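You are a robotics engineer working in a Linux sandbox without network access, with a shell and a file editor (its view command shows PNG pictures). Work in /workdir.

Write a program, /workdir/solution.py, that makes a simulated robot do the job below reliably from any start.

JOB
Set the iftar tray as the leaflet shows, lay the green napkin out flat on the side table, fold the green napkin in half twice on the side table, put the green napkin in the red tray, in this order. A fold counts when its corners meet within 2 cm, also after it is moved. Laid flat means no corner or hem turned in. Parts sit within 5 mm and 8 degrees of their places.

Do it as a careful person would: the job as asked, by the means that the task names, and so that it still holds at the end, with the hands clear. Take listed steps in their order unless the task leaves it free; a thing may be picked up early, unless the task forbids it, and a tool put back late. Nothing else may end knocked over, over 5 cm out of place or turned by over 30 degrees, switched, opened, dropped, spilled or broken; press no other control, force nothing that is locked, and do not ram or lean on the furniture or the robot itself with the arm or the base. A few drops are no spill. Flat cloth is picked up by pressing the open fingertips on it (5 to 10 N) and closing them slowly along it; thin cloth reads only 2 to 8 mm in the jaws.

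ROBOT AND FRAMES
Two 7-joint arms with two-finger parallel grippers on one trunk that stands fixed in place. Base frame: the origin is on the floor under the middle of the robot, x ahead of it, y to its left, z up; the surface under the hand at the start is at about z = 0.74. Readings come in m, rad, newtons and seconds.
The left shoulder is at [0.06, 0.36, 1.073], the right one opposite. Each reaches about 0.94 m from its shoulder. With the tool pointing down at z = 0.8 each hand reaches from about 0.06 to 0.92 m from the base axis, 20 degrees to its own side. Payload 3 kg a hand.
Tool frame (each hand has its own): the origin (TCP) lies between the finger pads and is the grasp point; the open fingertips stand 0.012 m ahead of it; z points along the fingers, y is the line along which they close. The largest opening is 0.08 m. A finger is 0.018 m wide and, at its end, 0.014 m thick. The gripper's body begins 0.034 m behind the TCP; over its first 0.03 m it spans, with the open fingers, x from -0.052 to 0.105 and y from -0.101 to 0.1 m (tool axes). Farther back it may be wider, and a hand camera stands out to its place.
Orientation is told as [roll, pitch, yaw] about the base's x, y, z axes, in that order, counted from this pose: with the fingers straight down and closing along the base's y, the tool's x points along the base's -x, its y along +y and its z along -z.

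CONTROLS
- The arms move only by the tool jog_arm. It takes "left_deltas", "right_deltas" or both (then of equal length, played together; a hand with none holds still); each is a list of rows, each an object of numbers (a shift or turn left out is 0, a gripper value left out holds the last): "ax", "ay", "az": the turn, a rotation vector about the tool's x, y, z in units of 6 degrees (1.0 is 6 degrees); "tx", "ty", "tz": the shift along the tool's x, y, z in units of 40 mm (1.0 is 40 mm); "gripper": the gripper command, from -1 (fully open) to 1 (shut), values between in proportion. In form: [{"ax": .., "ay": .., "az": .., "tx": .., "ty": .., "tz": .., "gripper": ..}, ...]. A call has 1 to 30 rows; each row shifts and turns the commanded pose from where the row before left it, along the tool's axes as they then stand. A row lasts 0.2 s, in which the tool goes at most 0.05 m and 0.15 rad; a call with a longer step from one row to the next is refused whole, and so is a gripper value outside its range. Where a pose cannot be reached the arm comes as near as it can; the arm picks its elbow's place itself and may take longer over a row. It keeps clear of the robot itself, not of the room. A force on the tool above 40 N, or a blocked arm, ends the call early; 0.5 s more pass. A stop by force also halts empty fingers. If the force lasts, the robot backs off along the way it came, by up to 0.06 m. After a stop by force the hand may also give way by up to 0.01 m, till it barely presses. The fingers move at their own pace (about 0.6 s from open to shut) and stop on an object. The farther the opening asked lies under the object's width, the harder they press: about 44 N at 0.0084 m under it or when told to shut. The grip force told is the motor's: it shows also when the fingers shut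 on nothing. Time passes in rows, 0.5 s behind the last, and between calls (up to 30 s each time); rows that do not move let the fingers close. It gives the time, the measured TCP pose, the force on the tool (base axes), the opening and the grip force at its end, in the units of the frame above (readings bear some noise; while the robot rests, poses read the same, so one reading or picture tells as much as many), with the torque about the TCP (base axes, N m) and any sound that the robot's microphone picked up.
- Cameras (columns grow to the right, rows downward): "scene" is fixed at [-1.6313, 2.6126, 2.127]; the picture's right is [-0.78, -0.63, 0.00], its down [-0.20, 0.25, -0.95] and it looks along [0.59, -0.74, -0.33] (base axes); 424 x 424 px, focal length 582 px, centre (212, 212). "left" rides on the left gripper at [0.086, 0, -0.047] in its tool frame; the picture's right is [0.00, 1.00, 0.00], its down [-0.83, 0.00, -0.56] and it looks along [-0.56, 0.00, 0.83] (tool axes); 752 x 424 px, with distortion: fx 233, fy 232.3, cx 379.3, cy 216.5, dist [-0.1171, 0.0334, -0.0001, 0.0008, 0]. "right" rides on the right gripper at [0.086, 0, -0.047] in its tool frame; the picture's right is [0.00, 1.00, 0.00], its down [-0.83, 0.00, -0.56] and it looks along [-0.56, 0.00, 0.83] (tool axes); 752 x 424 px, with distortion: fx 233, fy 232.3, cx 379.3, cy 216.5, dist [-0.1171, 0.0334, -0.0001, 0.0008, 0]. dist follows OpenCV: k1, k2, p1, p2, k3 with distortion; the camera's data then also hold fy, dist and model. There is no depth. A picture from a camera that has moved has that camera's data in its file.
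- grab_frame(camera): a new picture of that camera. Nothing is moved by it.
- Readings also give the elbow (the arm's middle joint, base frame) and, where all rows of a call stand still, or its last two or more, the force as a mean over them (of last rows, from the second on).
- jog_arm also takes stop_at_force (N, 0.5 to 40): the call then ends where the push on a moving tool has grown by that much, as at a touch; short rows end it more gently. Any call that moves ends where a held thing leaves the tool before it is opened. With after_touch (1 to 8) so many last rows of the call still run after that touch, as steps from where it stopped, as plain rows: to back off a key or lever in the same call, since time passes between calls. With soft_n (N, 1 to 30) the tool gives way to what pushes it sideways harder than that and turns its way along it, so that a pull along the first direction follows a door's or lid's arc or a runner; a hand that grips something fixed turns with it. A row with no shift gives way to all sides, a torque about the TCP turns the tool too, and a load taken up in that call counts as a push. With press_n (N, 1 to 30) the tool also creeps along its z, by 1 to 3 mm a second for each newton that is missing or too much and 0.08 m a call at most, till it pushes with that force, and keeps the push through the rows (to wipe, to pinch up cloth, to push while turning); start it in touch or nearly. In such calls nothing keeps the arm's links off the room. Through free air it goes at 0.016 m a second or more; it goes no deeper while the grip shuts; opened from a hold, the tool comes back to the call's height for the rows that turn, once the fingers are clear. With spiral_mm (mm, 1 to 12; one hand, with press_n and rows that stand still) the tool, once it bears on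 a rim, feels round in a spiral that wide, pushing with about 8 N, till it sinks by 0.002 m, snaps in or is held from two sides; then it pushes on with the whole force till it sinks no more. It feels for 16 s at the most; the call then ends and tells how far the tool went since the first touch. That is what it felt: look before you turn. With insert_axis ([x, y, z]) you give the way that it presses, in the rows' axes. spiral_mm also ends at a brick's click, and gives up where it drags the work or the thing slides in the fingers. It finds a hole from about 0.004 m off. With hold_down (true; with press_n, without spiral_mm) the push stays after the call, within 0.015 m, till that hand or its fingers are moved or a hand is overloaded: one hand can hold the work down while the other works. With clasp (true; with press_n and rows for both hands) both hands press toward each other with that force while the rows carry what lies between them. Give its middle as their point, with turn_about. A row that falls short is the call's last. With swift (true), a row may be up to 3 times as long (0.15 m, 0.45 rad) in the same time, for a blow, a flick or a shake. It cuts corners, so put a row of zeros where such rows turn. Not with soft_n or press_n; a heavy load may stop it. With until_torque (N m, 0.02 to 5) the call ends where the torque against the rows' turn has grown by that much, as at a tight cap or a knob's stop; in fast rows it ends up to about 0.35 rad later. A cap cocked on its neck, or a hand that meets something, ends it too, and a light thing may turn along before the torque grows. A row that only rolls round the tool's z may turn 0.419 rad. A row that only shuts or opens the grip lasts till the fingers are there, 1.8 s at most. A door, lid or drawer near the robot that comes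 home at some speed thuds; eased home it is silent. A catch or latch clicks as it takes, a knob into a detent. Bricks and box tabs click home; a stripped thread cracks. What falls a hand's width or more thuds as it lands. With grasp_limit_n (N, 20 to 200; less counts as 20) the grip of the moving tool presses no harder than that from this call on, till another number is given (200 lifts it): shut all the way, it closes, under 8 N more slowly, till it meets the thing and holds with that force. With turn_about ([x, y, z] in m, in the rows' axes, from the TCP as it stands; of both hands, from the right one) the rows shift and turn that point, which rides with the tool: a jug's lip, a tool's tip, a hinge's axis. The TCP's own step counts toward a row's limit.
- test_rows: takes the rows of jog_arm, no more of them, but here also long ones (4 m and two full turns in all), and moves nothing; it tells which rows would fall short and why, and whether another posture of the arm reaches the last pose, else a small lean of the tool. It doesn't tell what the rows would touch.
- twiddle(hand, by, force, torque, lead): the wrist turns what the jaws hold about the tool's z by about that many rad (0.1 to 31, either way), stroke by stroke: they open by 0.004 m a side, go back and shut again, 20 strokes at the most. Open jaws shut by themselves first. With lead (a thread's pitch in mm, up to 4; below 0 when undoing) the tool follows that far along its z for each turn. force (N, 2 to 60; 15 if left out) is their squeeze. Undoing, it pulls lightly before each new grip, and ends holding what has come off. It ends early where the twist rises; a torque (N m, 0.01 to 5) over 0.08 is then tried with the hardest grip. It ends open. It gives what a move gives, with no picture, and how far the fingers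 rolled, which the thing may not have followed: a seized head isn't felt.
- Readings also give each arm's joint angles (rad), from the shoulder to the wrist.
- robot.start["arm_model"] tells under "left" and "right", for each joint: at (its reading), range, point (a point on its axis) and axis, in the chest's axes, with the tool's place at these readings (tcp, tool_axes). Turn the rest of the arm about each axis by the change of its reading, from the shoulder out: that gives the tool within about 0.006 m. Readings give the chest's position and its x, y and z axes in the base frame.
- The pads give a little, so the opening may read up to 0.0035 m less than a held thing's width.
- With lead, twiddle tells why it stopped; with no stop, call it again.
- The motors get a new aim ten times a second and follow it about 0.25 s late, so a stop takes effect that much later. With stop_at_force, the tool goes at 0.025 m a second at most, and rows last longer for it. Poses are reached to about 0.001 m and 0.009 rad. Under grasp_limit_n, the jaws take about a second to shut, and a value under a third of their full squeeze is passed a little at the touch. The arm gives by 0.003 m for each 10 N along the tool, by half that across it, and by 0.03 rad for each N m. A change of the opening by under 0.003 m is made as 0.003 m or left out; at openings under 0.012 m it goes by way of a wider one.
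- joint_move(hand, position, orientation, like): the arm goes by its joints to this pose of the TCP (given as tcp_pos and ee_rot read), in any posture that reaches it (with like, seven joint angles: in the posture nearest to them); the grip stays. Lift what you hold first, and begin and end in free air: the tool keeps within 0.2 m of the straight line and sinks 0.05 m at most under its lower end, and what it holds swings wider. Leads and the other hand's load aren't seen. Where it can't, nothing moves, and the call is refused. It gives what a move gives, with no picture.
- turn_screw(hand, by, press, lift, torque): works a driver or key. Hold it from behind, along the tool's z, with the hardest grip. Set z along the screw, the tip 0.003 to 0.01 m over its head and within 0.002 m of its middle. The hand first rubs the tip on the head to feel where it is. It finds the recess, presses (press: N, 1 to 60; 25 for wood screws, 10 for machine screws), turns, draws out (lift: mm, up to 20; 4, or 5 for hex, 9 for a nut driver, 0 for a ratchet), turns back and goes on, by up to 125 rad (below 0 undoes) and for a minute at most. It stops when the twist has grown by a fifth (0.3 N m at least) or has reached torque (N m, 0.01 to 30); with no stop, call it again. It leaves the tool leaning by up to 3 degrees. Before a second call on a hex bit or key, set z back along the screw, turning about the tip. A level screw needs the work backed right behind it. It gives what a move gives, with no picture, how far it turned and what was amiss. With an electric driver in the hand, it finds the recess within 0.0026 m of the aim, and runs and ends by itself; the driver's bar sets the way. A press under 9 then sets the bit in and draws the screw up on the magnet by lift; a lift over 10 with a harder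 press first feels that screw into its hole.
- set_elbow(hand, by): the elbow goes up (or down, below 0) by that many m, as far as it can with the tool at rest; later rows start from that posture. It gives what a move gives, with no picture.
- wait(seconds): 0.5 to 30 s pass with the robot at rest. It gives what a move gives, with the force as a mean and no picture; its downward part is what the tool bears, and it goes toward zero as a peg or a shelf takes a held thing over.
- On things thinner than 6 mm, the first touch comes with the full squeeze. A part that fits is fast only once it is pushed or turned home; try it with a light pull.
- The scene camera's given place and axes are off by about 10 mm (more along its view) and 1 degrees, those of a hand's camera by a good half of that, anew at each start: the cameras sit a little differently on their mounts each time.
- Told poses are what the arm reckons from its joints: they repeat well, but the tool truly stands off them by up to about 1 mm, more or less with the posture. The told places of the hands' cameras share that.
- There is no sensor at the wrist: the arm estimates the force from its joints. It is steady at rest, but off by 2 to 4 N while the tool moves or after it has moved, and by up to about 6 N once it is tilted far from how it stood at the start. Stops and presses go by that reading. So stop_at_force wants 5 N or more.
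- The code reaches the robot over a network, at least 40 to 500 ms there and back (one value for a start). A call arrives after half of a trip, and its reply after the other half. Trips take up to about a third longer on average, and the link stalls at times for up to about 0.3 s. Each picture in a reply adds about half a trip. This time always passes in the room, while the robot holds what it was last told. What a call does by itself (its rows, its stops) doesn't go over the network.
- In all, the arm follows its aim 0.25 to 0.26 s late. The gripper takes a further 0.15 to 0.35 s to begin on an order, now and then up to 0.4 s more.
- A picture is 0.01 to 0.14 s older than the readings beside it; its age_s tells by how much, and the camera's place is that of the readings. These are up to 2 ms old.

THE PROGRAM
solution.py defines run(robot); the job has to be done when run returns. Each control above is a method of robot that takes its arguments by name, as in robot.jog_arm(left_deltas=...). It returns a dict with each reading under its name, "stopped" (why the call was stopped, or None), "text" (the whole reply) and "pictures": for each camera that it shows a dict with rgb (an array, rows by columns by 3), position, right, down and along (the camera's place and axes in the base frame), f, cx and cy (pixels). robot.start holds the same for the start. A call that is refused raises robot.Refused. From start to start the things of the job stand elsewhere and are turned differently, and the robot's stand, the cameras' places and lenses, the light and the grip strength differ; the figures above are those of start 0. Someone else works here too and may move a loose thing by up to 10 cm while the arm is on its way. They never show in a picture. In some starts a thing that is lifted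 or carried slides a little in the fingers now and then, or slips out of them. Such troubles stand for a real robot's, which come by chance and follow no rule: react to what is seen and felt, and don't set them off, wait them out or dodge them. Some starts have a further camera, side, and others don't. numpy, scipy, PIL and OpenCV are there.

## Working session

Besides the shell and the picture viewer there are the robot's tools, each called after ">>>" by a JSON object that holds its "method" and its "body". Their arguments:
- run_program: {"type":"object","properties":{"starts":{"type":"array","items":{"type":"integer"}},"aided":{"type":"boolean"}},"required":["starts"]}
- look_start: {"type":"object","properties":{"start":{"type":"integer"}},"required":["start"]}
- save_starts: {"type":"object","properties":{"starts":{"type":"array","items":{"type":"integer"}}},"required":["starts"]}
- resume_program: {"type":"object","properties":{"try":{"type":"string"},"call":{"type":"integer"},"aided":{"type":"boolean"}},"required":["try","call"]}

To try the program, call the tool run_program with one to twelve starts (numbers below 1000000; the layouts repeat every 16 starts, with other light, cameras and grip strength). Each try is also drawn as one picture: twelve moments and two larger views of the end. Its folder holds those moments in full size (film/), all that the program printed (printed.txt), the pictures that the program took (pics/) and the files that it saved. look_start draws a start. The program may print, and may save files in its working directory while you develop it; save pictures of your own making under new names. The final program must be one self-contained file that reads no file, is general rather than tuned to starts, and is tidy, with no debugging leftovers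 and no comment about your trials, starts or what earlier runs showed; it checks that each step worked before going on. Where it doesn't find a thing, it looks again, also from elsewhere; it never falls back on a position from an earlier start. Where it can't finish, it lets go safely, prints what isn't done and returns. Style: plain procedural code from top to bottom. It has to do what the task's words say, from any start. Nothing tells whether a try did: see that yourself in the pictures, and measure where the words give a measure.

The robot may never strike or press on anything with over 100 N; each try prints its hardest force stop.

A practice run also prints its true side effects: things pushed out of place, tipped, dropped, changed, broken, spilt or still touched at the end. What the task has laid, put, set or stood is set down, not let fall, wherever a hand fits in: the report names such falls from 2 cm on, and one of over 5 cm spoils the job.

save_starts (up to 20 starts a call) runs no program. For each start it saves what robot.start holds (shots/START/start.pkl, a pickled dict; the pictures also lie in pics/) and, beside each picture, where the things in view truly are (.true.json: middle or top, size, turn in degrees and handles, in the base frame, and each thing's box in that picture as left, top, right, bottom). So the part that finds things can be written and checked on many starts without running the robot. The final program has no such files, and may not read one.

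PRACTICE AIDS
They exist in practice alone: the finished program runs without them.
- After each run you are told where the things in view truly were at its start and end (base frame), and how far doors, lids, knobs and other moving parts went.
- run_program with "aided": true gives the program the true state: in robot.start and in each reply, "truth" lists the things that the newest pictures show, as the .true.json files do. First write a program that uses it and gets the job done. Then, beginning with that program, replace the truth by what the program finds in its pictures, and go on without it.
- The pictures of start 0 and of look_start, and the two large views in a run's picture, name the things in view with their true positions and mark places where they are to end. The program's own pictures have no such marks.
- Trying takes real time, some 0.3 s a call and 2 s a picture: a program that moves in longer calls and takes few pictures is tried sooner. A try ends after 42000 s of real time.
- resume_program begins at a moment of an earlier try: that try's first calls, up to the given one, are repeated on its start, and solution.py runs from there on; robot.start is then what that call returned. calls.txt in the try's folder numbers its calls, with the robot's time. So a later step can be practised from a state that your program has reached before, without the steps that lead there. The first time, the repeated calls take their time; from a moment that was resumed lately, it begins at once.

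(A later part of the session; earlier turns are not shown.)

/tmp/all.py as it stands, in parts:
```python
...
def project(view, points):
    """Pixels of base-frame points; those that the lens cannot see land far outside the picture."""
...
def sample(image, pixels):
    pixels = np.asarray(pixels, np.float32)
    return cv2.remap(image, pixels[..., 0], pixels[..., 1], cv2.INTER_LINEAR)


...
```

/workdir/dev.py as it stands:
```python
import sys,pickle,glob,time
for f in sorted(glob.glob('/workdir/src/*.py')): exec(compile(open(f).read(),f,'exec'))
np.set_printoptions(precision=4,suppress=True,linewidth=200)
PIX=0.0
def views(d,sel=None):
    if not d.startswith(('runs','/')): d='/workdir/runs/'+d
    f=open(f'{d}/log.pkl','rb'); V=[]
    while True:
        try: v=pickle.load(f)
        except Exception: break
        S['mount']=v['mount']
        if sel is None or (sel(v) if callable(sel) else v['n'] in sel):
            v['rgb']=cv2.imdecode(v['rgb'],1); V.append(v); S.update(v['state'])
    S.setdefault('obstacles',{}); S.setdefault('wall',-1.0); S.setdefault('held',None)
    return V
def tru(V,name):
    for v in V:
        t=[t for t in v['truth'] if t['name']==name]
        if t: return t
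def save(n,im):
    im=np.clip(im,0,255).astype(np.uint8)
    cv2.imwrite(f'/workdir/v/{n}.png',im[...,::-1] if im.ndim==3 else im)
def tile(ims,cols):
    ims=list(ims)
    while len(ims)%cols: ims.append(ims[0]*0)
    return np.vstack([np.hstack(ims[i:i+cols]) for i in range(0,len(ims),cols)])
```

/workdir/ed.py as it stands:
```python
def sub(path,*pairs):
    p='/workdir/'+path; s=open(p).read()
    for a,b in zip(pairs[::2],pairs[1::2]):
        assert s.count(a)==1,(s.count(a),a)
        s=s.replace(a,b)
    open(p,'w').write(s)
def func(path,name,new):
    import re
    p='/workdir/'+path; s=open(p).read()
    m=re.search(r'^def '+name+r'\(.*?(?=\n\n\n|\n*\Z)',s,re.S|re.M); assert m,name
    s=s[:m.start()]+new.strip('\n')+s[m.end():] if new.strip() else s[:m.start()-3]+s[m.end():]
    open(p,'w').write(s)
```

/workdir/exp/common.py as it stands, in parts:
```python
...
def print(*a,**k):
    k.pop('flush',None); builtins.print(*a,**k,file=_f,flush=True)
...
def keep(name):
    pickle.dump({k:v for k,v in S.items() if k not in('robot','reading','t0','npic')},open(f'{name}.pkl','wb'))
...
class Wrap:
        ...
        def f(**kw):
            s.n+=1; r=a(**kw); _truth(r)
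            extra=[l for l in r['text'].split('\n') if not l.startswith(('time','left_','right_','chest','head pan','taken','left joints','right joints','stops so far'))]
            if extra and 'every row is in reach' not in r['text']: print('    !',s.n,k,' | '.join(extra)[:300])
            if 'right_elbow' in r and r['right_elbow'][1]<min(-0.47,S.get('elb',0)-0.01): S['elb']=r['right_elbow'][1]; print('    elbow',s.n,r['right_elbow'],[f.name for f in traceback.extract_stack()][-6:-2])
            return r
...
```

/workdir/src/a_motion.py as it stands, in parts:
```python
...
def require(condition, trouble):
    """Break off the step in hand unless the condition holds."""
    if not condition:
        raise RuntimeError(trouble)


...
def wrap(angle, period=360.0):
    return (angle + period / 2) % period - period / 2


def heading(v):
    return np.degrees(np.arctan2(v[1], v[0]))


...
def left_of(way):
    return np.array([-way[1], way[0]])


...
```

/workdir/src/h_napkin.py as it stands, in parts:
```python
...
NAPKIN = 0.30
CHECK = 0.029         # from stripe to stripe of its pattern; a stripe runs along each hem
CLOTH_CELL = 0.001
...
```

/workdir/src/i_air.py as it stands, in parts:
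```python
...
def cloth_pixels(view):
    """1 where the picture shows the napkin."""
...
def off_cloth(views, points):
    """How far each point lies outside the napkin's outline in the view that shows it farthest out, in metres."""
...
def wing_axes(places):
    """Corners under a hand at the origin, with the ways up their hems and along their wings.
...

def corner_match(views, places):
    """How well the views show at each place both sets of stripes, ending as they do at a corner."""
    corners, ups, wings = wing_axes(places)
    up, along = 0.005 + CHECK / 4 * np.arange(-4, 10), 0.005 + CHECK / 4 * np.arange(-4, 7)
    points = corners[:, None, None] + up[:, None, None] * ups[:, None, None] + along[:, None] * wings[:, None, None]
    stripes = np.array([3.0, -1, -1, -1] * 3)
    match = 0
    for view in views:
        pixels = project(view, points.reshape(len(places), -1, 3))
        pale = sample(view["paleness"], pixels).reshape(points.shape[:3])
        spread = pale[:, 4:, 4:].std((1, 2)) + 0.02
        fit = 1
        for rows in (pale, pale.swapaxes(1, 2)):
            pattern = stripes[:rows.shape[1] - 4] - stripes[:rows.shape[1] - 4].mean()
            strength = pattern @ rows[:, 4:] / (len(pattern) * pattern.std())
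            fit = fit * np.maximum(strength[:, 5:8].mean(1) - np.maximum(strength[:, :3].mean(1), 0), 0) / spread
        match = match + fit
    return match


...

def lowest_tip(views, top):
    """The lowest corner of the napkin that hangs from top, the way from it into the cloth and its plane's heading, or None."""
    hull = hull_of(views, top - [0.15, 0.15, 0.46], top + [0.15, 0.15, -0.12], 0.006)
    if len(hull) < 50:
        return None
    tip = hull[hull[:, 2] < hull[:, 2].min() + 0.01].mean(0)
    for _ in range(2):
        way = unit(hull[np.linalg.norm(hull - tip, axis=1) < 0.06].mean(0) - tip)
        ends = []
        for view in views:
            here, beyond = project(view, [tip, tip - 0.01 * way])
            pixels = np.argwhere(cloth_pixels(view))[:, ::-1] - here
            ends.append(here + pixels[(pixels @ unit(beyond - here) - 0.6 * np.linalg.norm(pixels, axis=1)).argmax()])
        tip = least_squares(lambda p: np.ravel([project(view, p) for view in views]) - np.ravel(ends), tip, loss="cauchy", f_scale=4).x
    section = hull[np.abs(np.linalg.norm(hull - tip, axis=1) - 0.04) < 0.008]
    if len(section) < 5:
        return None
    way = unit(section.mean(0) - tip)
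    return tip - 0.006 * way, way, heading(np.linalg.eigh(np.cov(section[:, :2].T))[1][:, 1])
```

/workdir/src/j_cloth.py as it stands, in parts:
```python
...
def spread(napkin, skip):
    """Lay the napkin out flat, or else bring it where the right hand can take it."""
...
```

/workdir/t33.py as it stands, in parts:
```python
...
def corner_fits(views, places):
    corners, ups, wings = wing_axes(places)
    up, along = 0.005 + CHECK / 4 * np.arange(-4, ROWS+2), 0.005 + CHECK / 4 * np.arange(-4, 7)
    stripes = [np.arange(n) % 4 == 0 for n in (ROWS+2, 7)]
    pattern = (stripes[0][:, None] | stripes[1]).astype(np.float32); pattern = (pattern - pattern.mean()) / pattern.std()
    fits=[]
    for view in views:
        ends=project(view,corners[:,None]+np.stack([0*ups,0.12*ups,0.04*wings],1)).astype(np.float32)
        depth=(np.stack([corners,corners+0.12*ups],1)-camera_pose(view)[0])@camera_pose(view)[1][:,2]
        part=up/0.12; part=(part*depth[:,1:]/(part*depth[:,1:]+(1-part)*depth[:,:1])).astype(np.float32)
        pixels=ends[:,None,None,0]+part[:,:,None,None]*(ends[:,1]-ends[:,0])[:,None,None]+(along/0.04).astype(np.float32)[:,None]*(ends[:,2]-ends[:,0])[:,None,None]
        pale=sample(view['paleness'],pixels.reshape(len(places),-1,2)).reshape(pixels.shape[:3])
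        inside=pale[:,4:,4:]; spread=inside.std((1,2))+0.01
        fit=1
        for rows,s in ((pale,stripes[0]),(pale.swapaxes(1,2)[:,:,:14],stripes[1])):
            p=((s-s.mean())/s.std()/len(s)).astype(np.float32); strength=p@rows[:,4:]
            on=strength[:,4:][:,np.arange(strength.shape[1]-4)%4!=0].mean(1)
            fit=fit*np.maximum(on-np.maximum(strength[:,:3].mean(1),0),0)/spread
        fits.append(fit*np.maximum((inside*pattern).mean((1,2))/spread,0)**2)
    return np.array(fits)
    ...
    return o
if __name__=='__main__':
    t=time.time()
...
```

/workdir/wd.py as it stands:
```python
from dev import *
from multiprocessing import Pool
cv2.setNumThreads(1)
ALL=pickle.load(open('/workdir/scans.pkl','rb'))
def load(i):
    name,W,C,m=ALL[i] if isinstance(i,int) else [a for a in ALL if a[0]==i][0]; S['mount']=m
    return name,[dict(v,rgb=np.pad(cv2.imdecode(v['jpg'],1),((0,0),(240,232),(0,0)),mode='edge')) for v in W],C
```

```bash
cd /workdir
cat > t35.py <<'E'
from wd import *
CHECK=0.0294
def patches(view, places, up, along):
    corners, ups, wings = wing_axes(places)
    ends=project(view,corners[:,None]+np.stack([0*ups,0.06*ups,0.03*wings],1)).astype(np.float32)
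    pixels=ends[:,None,None,0]+(up/0.06).astype(np.float32)[:,None,None]*(ends[:,1]-ends[:,0])[:,None,None]+(along/0.03).astype(np.float32)[:,None]*(ends[:,2]-ends[:,0])[:,None,None]
    return sample(view['paleness'],pixels.reshape(len(places),-1,2)).reshape(pixels.shape[:3])
def terms(views,places):
    up, along = 0.005 + CHECK / 4 * np.arange(-4, 10), 0.005 + CHECK / 4 * np.arange(-4, 7); out=[]
    for view in views:
        pale=patches(view,places,up,along); spread=pale[:,4:,4:].std((1,2))+0.02; t=[]
        for rows in (pale,pale.swapaxes(1,2)):
            s=np.arange(rows.shape[1]-4)%4==0; strength=((s-s.mean())/s.std()/len(s)).astype(np.float32)@rows[:,4:]/spread[:,None]
            t+=[strength[:,5:8].mean(1),strength[:,:3].mean(1)]
        out.append(t)
    return np.array(out)
def match(views,places):
    t=np.concatenate([terms(views,places[i:i+30000]) for i in range(0,len(places),30000)],2)
    return (np.maximum(t[:,0]-np.maximum(t[:,1],0),0)*np.maximum(t[:,2]-np.maximum(t[:,3],0),0)).sum(0)
def offs(views,places,up,along):
    c,u,w=wing_axes(places); P=c+up*u+along*w
    return np.sort([off_cloth([v],P) for v in views],0)
def job(i):
    name,W,C=load(i); [cloth_pixels(v) for v in W]
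    across=np.arange(-0.11,0.11,0.004)
    places=np.stack(np.meshgrid(across,across,0.258,np.arange(0,360,20.0),0),-1).reshape(-1,5)
    places=places[offs(W,places,0.01,0.012)[-3]<0.004]; places=places[offs(W,places,0.01,0.04)[-3]<0.004]
    places=np.vstack([places+[0,0,more,0,s] for more in np.arange(-0.008,0.05,0.005) for s in (0.07,)])
    n=len(places); m=match(W,places); order=np.argsort(-m)[:5000]; places=places[order]; keep=[]
    c=wing_axes(places)[0]; free=np.ones(len(c),bool)
    for j in range(len(c)):
        if free[j] and len(keep)<60: keep.append(j); free&=(np.linalg.norm(c-c[j],axis=1)>0.012)|(np.abs(wrap(places[:,3]-places[j,3]))>45)
    P=places[keep]; chance=np.random.default_rng(0)
    for scatter in (1,1,0.7,0.5,0.4,0.3):
        Q=P[:,None]+scatter*chance.normal(size=(len(P),60,5))*[0.002,0.002,0.002,9,0.06]*(np.arange(60)>0)[:,None]; Q[...,4]=np.clip(Q[...,4],-0.2,0.3)
        P=Q[np.arange(len(P)),match(W,Q.reshape(-1,5)).reshape(len(P),-1).argmax(1)]
    m=match(W,P); e=np.linalg.norm(wing_axes(P)[0][:,None]-C[[1,3]],axis=2); o=np.argsort(-m)
    print(f'{name:5} {n}',*[f'{m[j]:.1f}'+('BD'[e[j].argmin()] if e[j].min()<0.016 else '~' if e[j].min()<0.026 else '') for j in o[:8]],'|',*[f'{m[e[:,k]<0.016].max(initial=0):.1f}' for k in (0,1)],flush=True)
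    return P[o]
if __name__=='__main__':
    t=time.time(); pickle.dump(Pool(2).map(job,range(len(ALL)),1),open('cands.pkl','wb')); print(time.time()-t)
E
python3 t35.py
```

```text
0.1   135108 1.7B 1.6 1.6 1.5 1.3 1.3 1.3 1.3 | 1.7 1.1
0.0   140580 1.8B 1.7B 1.6 1.6 1.5B 1.5 1.5 1.5 | 1.8 0.8
1.0   61452 1.9 1.8D 1.7D 1.7 1.7~ 1.6D 1.4 1.4~ | 1.1 1.8
0.2   89388 2.3B 2.1B 1.8 1.8 1.7B 1.7 1.7 1.6 | 2.3 1.1
1.1   62820 2.0 1.8D 1.7~ 1.6 1.6 1.6D 1.6D 1.5D | 1.1 1.8
1.2   81456 1.9 1.9 1.8 1.7 1.6 1.6 1.5 1.5B | 1.5 1.5
2.0   163392 1.8 1.7 1.6 1.6 1.5 1.4 1.4 1.4 | 1.1 0.8
2.1   160620 1.9 1.8 1.6 1.6 1.5 1.5 1.5 1.4 | 1.1 0.0
3.0   182316 2.1B 1.9 1.7 1.6 1.5 1.5D 1.5 1.5D | 2.1 1.5
4.0   159780 1.6 1.5 1.5 1.5 1.5~ 1.4 1.4 1.4~ | 1.1 0.6
6.0   74496 2.1B 2.0 1.9 1.7 1.7 1.6 1.5~ 1.5 | 2.1 1.3
4.1   155388 1.6 1.6 1.5 1.4 1.4 1.3 1.3 1.3 | 1.1 0.6
6.1   73704 2.1B 1.9B 1.9 1.8 1.6 1.5 1.5 1.5 | 2.1 1.4
7.0   83928 1.8D 1.8 1.7 1.7 1.6 1.6 1.5 1.4 | 1.0 1.8
7.1   115560 2.4D 2.1D 2.0D 2.0D 1.9 1.8D 1.8 1.8 | 1.6 2.4
7.2   106248 2.1D 1.9D 1.8 1.7B 1.6D 1.6D 1.5 1.5D | 1.7 2.1
8.0   147552 2.8~ 2.1~ 2.0~ 2.0 2.0D 1.9D 1.7 1.7 | 1.5 2.0
8.1   147612 2.9~ 2.7~ 2.5~ 2.1 1.9D 1.9 1.9 1.9 | 1.8 1.9
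9.0   160824 1.9B 1.8B 1.7B 1.6B 1.4 1.4 1.4 1.3 | 1.9 1.1
10.0  172068 2.3B 2.0B 2.0 1.7B 1.6 1.6 1.6 1.6 | 2.3 1.3
10.1  172212 2.1B 2.0 2.0 1.8B 1.7 1.7 1.6 1.6 | 2.1 1.3
10.2  183840 1.9 1.7 1.5 1.5~ 1.4 1.4 1.4 1.4 | 1.3 1.3
10.3  178560 1.7 1.5B 1.4D 1.4 1.3D 1.3 1.3 1.3 | 1.5 1.4
11.0  131664 1.8 1.6 1.5 1.4B 1.4 1.4~ 1.4 1.3 | 1.4 0.5
11.1  130440 1.3 1.3 1.3 1.3 1.2 1.2 1.2 1.2 | 1.1 0.0
11.2  171852 2.2D 1.9 1.7~ 1.7 1.5 1.4 1.4 1.3 | 1.0 2.2
14.0  95508 2.3D 2.2 2.0D 1.9 1.9 1.9 1.7 1.7 | 0.8 2.3
14.1  74208 2.3D 2.0 1.9D 1.8 1.7 1.6 1.6 1.5 | 1.3 2.3
48.0  157836 1.9 1.8 1.8 1.6 1.5 1.4 1.4 1.4D | 1.0 1.4
48.1  169500 2.1 1.6 1.5 1.5 1.5 1.4 1.4 1.2 | 1.1 0.9
48.2  162264 2.2B 2.1 2.1 2.0 2.0 1.8 1.8 1.7B | 2.2 0.0
50.0  144096 1.5 1.5 1.4 1.4 1.2 1.2 1.2 1.2D | 0.0 1.2
51.0  121092 1.5 1.4 1.3 1.3 1.3 1.3 1.2 1.2 | 0.0 1.1
51.1  118272 1.7 1.5 1.5D 1.5 1.5 1.5D 1.4 1.4 | 0.5 1.5
53.0  171828 1.8 1.8 1.7B 1.7B 1.6 1.6 1.5 1.5D | 1.7 1.5
53.1  153540 1.8 1.5 1.4 1.4D 1.4 1.3 1.3B 1.3 | 1.3 1.4
53.2  156528 2.1 1.9D 1.8D 1.7 1.7 1.7D 1.6 1.5 | 0.8 1.9
56.0  145572 2.2B 2.1B 1.7 1.6~ 1.6 1.6 1.5 1.5 | 2.2 1.5
58.1  122604 2.4 2.4 2.3 2.3 2.0D 1.9 1.9 1.9 | 0.0 2.0
58.0  160896 1.8 1.7 1.5 1.5 1.4 1.4D 1.4 1.4 | 1.0 1.4
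60.0  124260 3.0D 3.0D 2.8D 2.8D 2.4 2.3 2.1 2.0 | 0.8 3.0
58.2  155976 1.8 1.8 1.7 1.7 1.7D 1.7 1.7D 1.6 | 1.4 1.7
60.1  94488 1.7B 1.6D 1.6D 1.4 1.3 1.3~ 1.2 1.2 | 1.7 1.6
60.2  174816 2.0D 1.8D 1.7 1.6 1.5 1.5 1.5~ 1.5 | 1.1 2.0
62.0  109788 2.0B 2.0B 2.0D 1.9D 1.9D 1.9B 1.9 1.8 | 2.0 2.0
62.1  74292 2.4D 2.2D 2.1D 1.8 1.7 1.5 1.4D 1.4 | 0.0 2.4
62.2  118632 2.0D 2.0 2.0D 1.8B 1.8 1.7 1.7 1.7 | 1.8 2.0
62.3  120840 2.7D 2.6D 2.3D 2.3 2.0B 1.9D 1.9 1.8 | 2.0 2.7
68.0  194280 2.0B 1.8 1.8 1.7 1.6 1.6 1.6 1.4 | 2.0 1.1
185.18007850646973
```

```bash
cd /workdir; cat > t36.py <<'E'
from t35 import *
P0=pickle.load(open('cands.pkl','rb'))
UPS,ALS=np.arange(-5,22),np.arange(-5,10)
def ridge(k): return np.exp(-(wrap(k,6)/0.85)**2)
T=np.maximum(ridge(UPS[5:])[:,None],ridge(ALS[5:])); T=((T-T.mean())/T.std()).astype(np.float32)
def ncc(view,places):
    p=patches(view,places,0.005+UPS[5:]*CHECK/6,0.005+ALS[5:]*CHECK/6); return (p*T).mean((1,2))/(p.std((1,2))+0.004)
def cont(view,places):
    p=patches(view,places,0.005+UPS*CHECK/6,0.005+ALS*CHECK/6); out=[]
    for rows,k in ((p,UPS),(p.swapaxes(1,2),ALS)):
        s=ridge(k[5:]); s=(s-s.mean())/s.std()/len(s); st=s@rows[:,5:]
        out.append(st[:,:3].mean(1)/np.maximum(st[:,7:10].mean(1),1e-3))
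    return out
def job(i):
    name,W,C=load(i); [cloth_pixels(v) for v in W]; P=P0[i]; chance=np.random.default_rng(0); F=[]
    c0=wing_axes(P)[0]
    for v in W:
        Q=P; px0=project(v,c0)
        for scatter in (1,0.7,0.5,0.35):
            R=Q[:,None]+scatter*chance.normal(size=(len(P),50,5))*[0.003,0.003,0.002,10,0.04]*(np.arange(50)>0)[:,None]; R[...,4]=np.clip(R[...,4],-0.2,0.3)
            R=np.clip(R,P[:,None]-[.008,.008,.005,30,.15],P[:,None]+[.008,.008,.005,30,.15])
            n=ncc(v,R.reshape(-1,5)).reshape(len(P),-1); Q=R[np.arange(len(P)),n.argmax(1)]
        F.append(np.column_stack([n.max(1),*cont(v,Q),Q]))
    e=np.linalg.norm(c0[:,None]-C[[1,3]],axis=2)
    return name,np.array(F),e,np.array([offs(W,P,a,b) for a,b in ((0.02,-0.012),(-0.012,0.005),(0.012,0.012))])
if __name__=='__main__':
    t=time.time(); R=Pool(2).map(job,range(len(ALL)),1); pickle.dump(R,open('feats.pkl','wb')); print(time.time()-t)
E
python3 t36.py; cat > t37.py <<'E'
import pickle,numpy as np,sys
R=pickle.load(open('feats.pkl','rb'))
def ev(f,show=False):
    ok=0;mg=[]
    for name,F,e,O in R:
        m=f(F,O); o=np.argsort(-m); t=e.min(1)<0.016; fa=e.min(1)>0.024; ok+=not fa[o[0]]; mg.append((m[t].max(initial=0),m[fa].max()))
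        if show: print(f'{name:5}',*[f'{m[e[:,k]<0.016].max(initial=0):.2f}' for k in (0,1)],f'F {m[fa].max():.2f}',end=' || ' if len(mg)%4 else '\n')
    return ok
if __name__=='__main__':
  for thr in (.5,.6,.7):
    for k in (1,1.5,2,3):
        print(thr,k,ev(lambda F,O:(np.maximum(F[...,0]-thr,0)*(1-k*np.clip(F[...,1:3],0,1).max(-1))).sum(0)),ev(lambda F,O:(np.maximum(F[...,0]-thr,0)*(1-k*np.clip(F[...,1:3],0,1).mean(-1))).sum(0)),end=' | ')
    print()
  ev(lambda F,O:(np.maximum(F[...,0]-.6,0)*(1-1.5*np.clip(F[...,1:3],0,1).max(-1))).sum(0),True)
E
python3 t37.py
```

```text
28.362828969955444
0.5 1 41 41 | 0.5 1.5 39 41 | 0.5 2 36 41 | 0.5 3 34 39 | 
0.6 1 42 42 | 0.6 1.5 41 43 | 0.6 2 39 41 | 0.6 3 37 41 | 
0.7 1 42 42 | 0.7 1.5 39 42 | 0.7 2 37 42 | 0.7 3 34 39 | 
0.0   0.46 0.16 F 0.29 || 0.1   0.16 0.13 F 0.07 || 0.2   0.67 0.32 F 0.34 || 1.0   0.21 0.65 F 0.20
1.1   0.22 0.64 F 0.32 || 1.2   0.21 0.22 F 0.16 || 2.0   0.15 0.00 F 0.30 || 2.1   0.19 0.00 F 0.34
3.0   0.56 0.18 F 0.11 || 4.0   0.03 0.07 F 0.24 || 4.1   0.29 0.00 F 0.29 || 6.0   0.26 0.16 F 0.23
6.1   0.30 0.11 F 0.21 || 7.0   0.09 0.49 F 0.28 || 7.1   0.06 0.63 F 0.48 || 7.2   0.12 0.50 F 0.13
8.0   0.48 0.53 F 0.34 || 8.1   0.32 0.46 F 0.35 || 9.0   0.27 0.18 F 0.13 || 10.0  0.69 0.16 F 0.33
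10.1  0.65 0.18 F 0.16 || 10.2  0.06 0.15 F 0.24 || 10.3  0.14 0.23 F 0.17 || 11.0  0.36 0.00 F 0.26
11.1  0.22 0.00 F 0.28 || 11.2  0.19 0.46 F 0.20 || 14.0  0.02 0.83 F 0.31 || 14.1  0.44 0.68 F 0.23
48.0  0.04 0.15 F 0.29 || 48.1  0.16 0.07 F 0.24 || 48.2  1.03 0.00 F 0.76 || 50.0  0.00 0.11 F 0.12
51.0  0.00 0.02 F 0.21 || 51.1  0.00 0.24 F 0.18 || 53.0  0.61 0.18 F 0.25 || 53.1  0.61 0.17 F 0.41
53.2  0.21 0.50 F 0.09 || 56.0  0.69 0.27 F 0.16 || 58.0  0.33 0.13 F 0.17 || 58.1  0.00 0.05 F 0.53
58.2  0.37 0.42 F 0.21 || 60.0  0.00 0.92 F 0.69 || 60.1  0.44 0.46 F 0.37 || 60.2  0.30 0.45 F 0.27
62.0  0.32 0.64 F 0.43 || 62.1  0.00 0.66 F 0.19 || 62.2  0.42 0.81 F 0.49 || 62.3  0.41 0.86 F 0.55
68.0  0.64 0.25 F 0.22 || 
```

```bash
cd /workdir; cat > /tmp/p.py <<'E'
from ed import *
sub('src/h_napkin.py','CHECK = 0.029         # from stripe','CHECK = 0.0294        # from stripe')
s=open('src/i_air.py').read()
a=s.index('def corner_match'); b=s.index('def lowest_tip')
new='''def corner_pixels(view, places):
    """Where the view shows each corner, a point 6 cm up its hem and one 3 cm along its wing."""
    corners, ups, wings = wing_axes(places)
    return project(view, np.stack([corners, corners + 0.06 * ups, corners + 0.03 * wings], 1)).astype(np.float32)


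def corner_match(view, places, steps):
    """How well the view shows the checks at each place (1 at best), and how far their stripes run on beyond the hems (0 to 1)."""
    checks = [np.arange(1 - steps, count * steps + 1, dtype=np.float32) / steps for count in (3.5, 1.5)]
    corner, up, along = corner_pixels(view, places).swapaxes(0, 1)[:, :, None, None]
    pixels = (corner + (up - corner) * (0.005 + CHECK * checks[0][:, None, None]) / 0.06
              + (along - corner) * (0.005 + CHECK * checks[1][:, None]) / 0.03)
    pale = sample(view["paleness"], pixels.reshape(len(places), -1, 2)).reshape(pixels.shape[:3])
    stripes = [np.exp(-(wrap(c[c >= 0], 1) / 0.14) ** 2) for c in checks]
    pattern, inside = np.maximum.outer(*stripes), pale[:, steps - 1:, steps - 1:]
    match = (inside * (pattern - pattern.mean())).mean((1, 2)) / pattern.std() / (inside.std((1, 2)) + 0.004)
    overrun = 0
    for rows, stripe in zip((pale, pale.swapaxes(1, 2)), stripes):
        strength = (stripe - stripe.mean()) @ rows[:, steps - 1:]
        overrun = overrun + np.clip(strength[:, :steps // 2].mean(1) / np.maximum(strength[:, steps + 1:2 * steps - 2].mean(1), 1e-3), 0, 1) / 2
    return match, overrun


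def corner_guesses(views):
    """Distinct places within the napkin's outline at which the views show something like a side corner."""
    across = np.arange(-0.11, 0.11, 0.004)
    places = np.stack(np.meshgrid(across, across, 0.258, np.arange(0, 360, 20.0), 0.07), -1).reshape(-1, 5)
    corners, ups, wings = wing_axes(places)
    outside = sum(off_cloth([view], corners + 0.01 * ups + np.multiply.outer([0.012, 0.04], wings)).max(0) > 0.004 for view in views)
    places = np.vstack([places[outside < 3] + [0, 0, more, 0, 0] for more in np.arange(-0.008, 0.05, 0.005)])
    require(len(places), "the hanging napkin is not to be seen")
    worth = []
    for some in np.array_split(places, len(places) // 20000 + 1):
        matches, overruns = np.stack([corner_match(view, some, 4) for view in views], 1)
        worth += list((np.maximum(matches - 0.25, 0) * (1 - overruns)).sum(0))
    places, guesses = places[np.argsort(worth)[::-1][:5000]], []
    while len(places) and len(guesses) < 60:
        guesses.append(places[0])
        places = places[(np.linalg.norm(places[:, :3] - places[0, :3], axis=1) > 0.012) | (np.abs(wrap(places[:, 3] - places[0, 3])) > 45)]
    return np.array(guesses)


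def side_corners(views):
    """The side corners of a napkin that hangs by a corner from the origin, the surest first: worth, place and way along the wing."""
    places, chance = corner_guesses(views), np.random.default_rng(0)
    for leeway, keep in ((1.0, 20), (0.6, 10)):
        limit, fits = leeway * np.array([0.008, 0.008, 0.005, 30, 0.15]), []
        for view in views:
            best = places
            for scatter in (0.4, 0.28, 0.2, 0.14):
                near = best[:, None] + scatter * limit * chance.normal(size=(len(places), 50, 5)) * (np.arange(50) > 0)[:, None]
                near = np.clip(near, places[:, None] - limit, places[:, None] + limit)
                near[..., 4] = np.clip(near[..., 4], -0.2, 0.3)
                best = near[np.arange(len(places)), corner_match(view, near.reshape(-1, 5), 6)[0].reshape(len(places), -1).argmax(1)]
            fits.append((corner_pixels(view, best), *corner_match(view, best, 6)))
        pixels, matches, overruns = map(np.array, zip(*fits))
        weights = np.maximum(matches - 0.6, 0) * (1 - 1.5 * overruns)

        def misses(place, i):
            seen = np.array([corner_pixels(view, place[None])[0] for view in views]) - pixels[:, i]
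            return np.r_[(seen * np.sqrt(np.maximum(weights[:, i, None, None], 0))).ravel(), 0.2 * (place - places[i]) / limit]

        order = np.argsort(-weights.sum(0))[:keep]
        places = np.array([least_squares(misses, places[i], args=(i,), x_scale=limit, max_nfev=4).x for i in order])
    corners, _, wings = wing_axes(places)
    return list(zip(weights.sum(0)[order], corners, wings))


'''
open('src/i_air.py','w').write(s[:a]+new.replace('1)).astype(np.float32)\n\n\ndef corner_match','1))\n\n\ndef corner_match').replace('corner_pixels(view, places).swapaxes','corner_pixels(view, places).astype(np.float32).swapaxes')+s[b:])
E
PYTHONPATH=. python3 /tmp/p.py; cat > t22.py <<'E'
from wd import *
def job(i):
    name,W,C=load(i); t=time.time(); R=side_corners(W); o=f'{name:5}'; got=set()
    for w,c,d in R:
        e=C[[1,3]]-c; k=np.linalg.norm(e,axis=1).argmin(); e=e[k]; n=np.linalg.norm(e); key='BD'[k] if n<0.02 else 'F'
        if key in got: continue
        got.add(key); o+=f' {key}{w:.2f}'+(f'({1000*e[:2]@left_of(d):.0f},{1000*e@d:.0f},{1000*e[2]:.0f} h{heading(d):.0f})' if key!='F' else f'({1000*n:.0f})')
    return o,R
if __name__=='__main__':
    t=time.time(); X=Pool(2).map(job,range(len(ALL)),1); pickle.dump([x[1] for x in X],open('res.pkl','wb'))
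    for o,_ in X: print(o)
    print(time.time()-t)
E
python3 t22.py
```

```text
0.0   B0.46(9,1,3 h13) F0.25(21) D0.17(12,-9,-3 h-125)
0.1   B0.32(13,2,3 h28) F0.30(35)
0.2   B0.80(3,-6,7 h65) F0.33(25) D0.32(-8,7,13 h164)
1.0   D0.66(10,-5,4 h4) F0.51(40)
1.1   D0.67(11,-3,3 h9) F0.53(49)
1.2   F0.41(92) D0.31(-10,3,-3 h-55) B0.30(-1,2,-7 h-67)
2.0   F0.40(23) B0.38(4,8,-2 h2)
2.1   B0.43(0,5,-1 h1) F0.35(30)
3.0   B0.52(4,2,-0 h62) F0.17(40) D0.16(-9,-0,-6 h-155)
4.0   F0.23(68) B0.19(-10,-2,3 h-6)
4.1   B0.32(-4,2,2 h3) F0.23(82)
6.0   F0.57(28) B0.49(6,-3,2 h-16) D0.29(13,-1,4 h-84)
6.1   B0.49(6,-1,2 h-16) F0.49(26)
7.0   D0.72(5,-4,6 h47) F0.39(47)
7.1   D0.62(-6,-10,5 h-12)
7.2   D0.58(0,-5,6 h-77) F0.50(25)
8.0   D0.72(8,4,-5 h57) F0.52(21)
8.1   D0.64(15,8,-4 h64) F0.46(21) B0.44(5,-1,5 h66)
9.0   B0.33(7,1,1 h48) F0.24(27)
10.0  B0.67(-8,2,-1 h-22) D0.23(4,-8,-7 h74) F0.22(25)
10.1  B0.65(-4,2,-1 h-18)
10.2  F0.30(105) D0.12(6,4,-4 h-95)
10.3  F0.26(116) D0.18(2,7,-4 h-99) B0.12(-5,1,-4 h58)
11.0  B0.50(-2,3,-1 h29)
11.1  B0.50(-3,1,1 h40) F0.30(73)
11.2  D0.65(4,1,0 h49) F0.34(31) B0.28(-15,3,-0 h159)
14.0  D0.86(6,-2,3 h49) F0.57(40)
14.1  D0.74(7,-4,5 h34) F0.49(21) B0.47(11,-3,3 h-128)
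48.0  F0.23(72)
48.1  F0.25(75) B0.19(0,-3,1 h21)
48.2  F0.91(20) B0.76(4,9,0 h20)
50.0  F0.22(53) D0.13(-0,-16,-5 h-95)
51.0  F0.24(54) D0.17(16,-9,-3 h-113)
51.1  F0.25(52) D0.24(13,-5,-4 h-116)
53.0  B0.66(-0,2,-1 h-5) F0.30(27)
53.1  B0.65(-12,-1,2 h-5) F0.21(43) D0.17(-4,-3,-3 h96)
53.2  D0.54(-4,2,1 h158) F0.23(21)
56.0  B0.76(7,4,0 h71) F0.36(31) D0.34(16,1,-5 h-142)
58.0  B0.45(5,11,-3 h30) F0.26(29)
58.1  F0.85(68) D0.62(-4,-1,-0 h-90)
58.2  D0.56(-11,2,-0 h-46) B0.41(-0,1,-4 h-175)
60.0  D0.94(-11,-0,7 h102) F0.35(69)
60.1  D0.58(1,1,-5 h53) B0.56(-1,6,-3 h-150) F0.46(50)
60.2  D0.52(4,-2,-4 h83) B0.46(-13,5,-3 h-151) F0.39(21)
62.0  D0.63(7,-3,3 h-26) F0.40(50)
62.1  D0.72(4,-4,4 h31) F0.31(24)
62.2  D0.78(-1,-4,5 h-39) B0.57(16,-3,4 h35) F0.56(21)
62.3  D0.83(-2,-2,4 h-48) B0.60(15,-3,5 h31) F0.55(24)
68.0  B0.62(7,3,1 h67) D0.24(9,1,-3 h-178) F0.20(24)
290.068484544754
```

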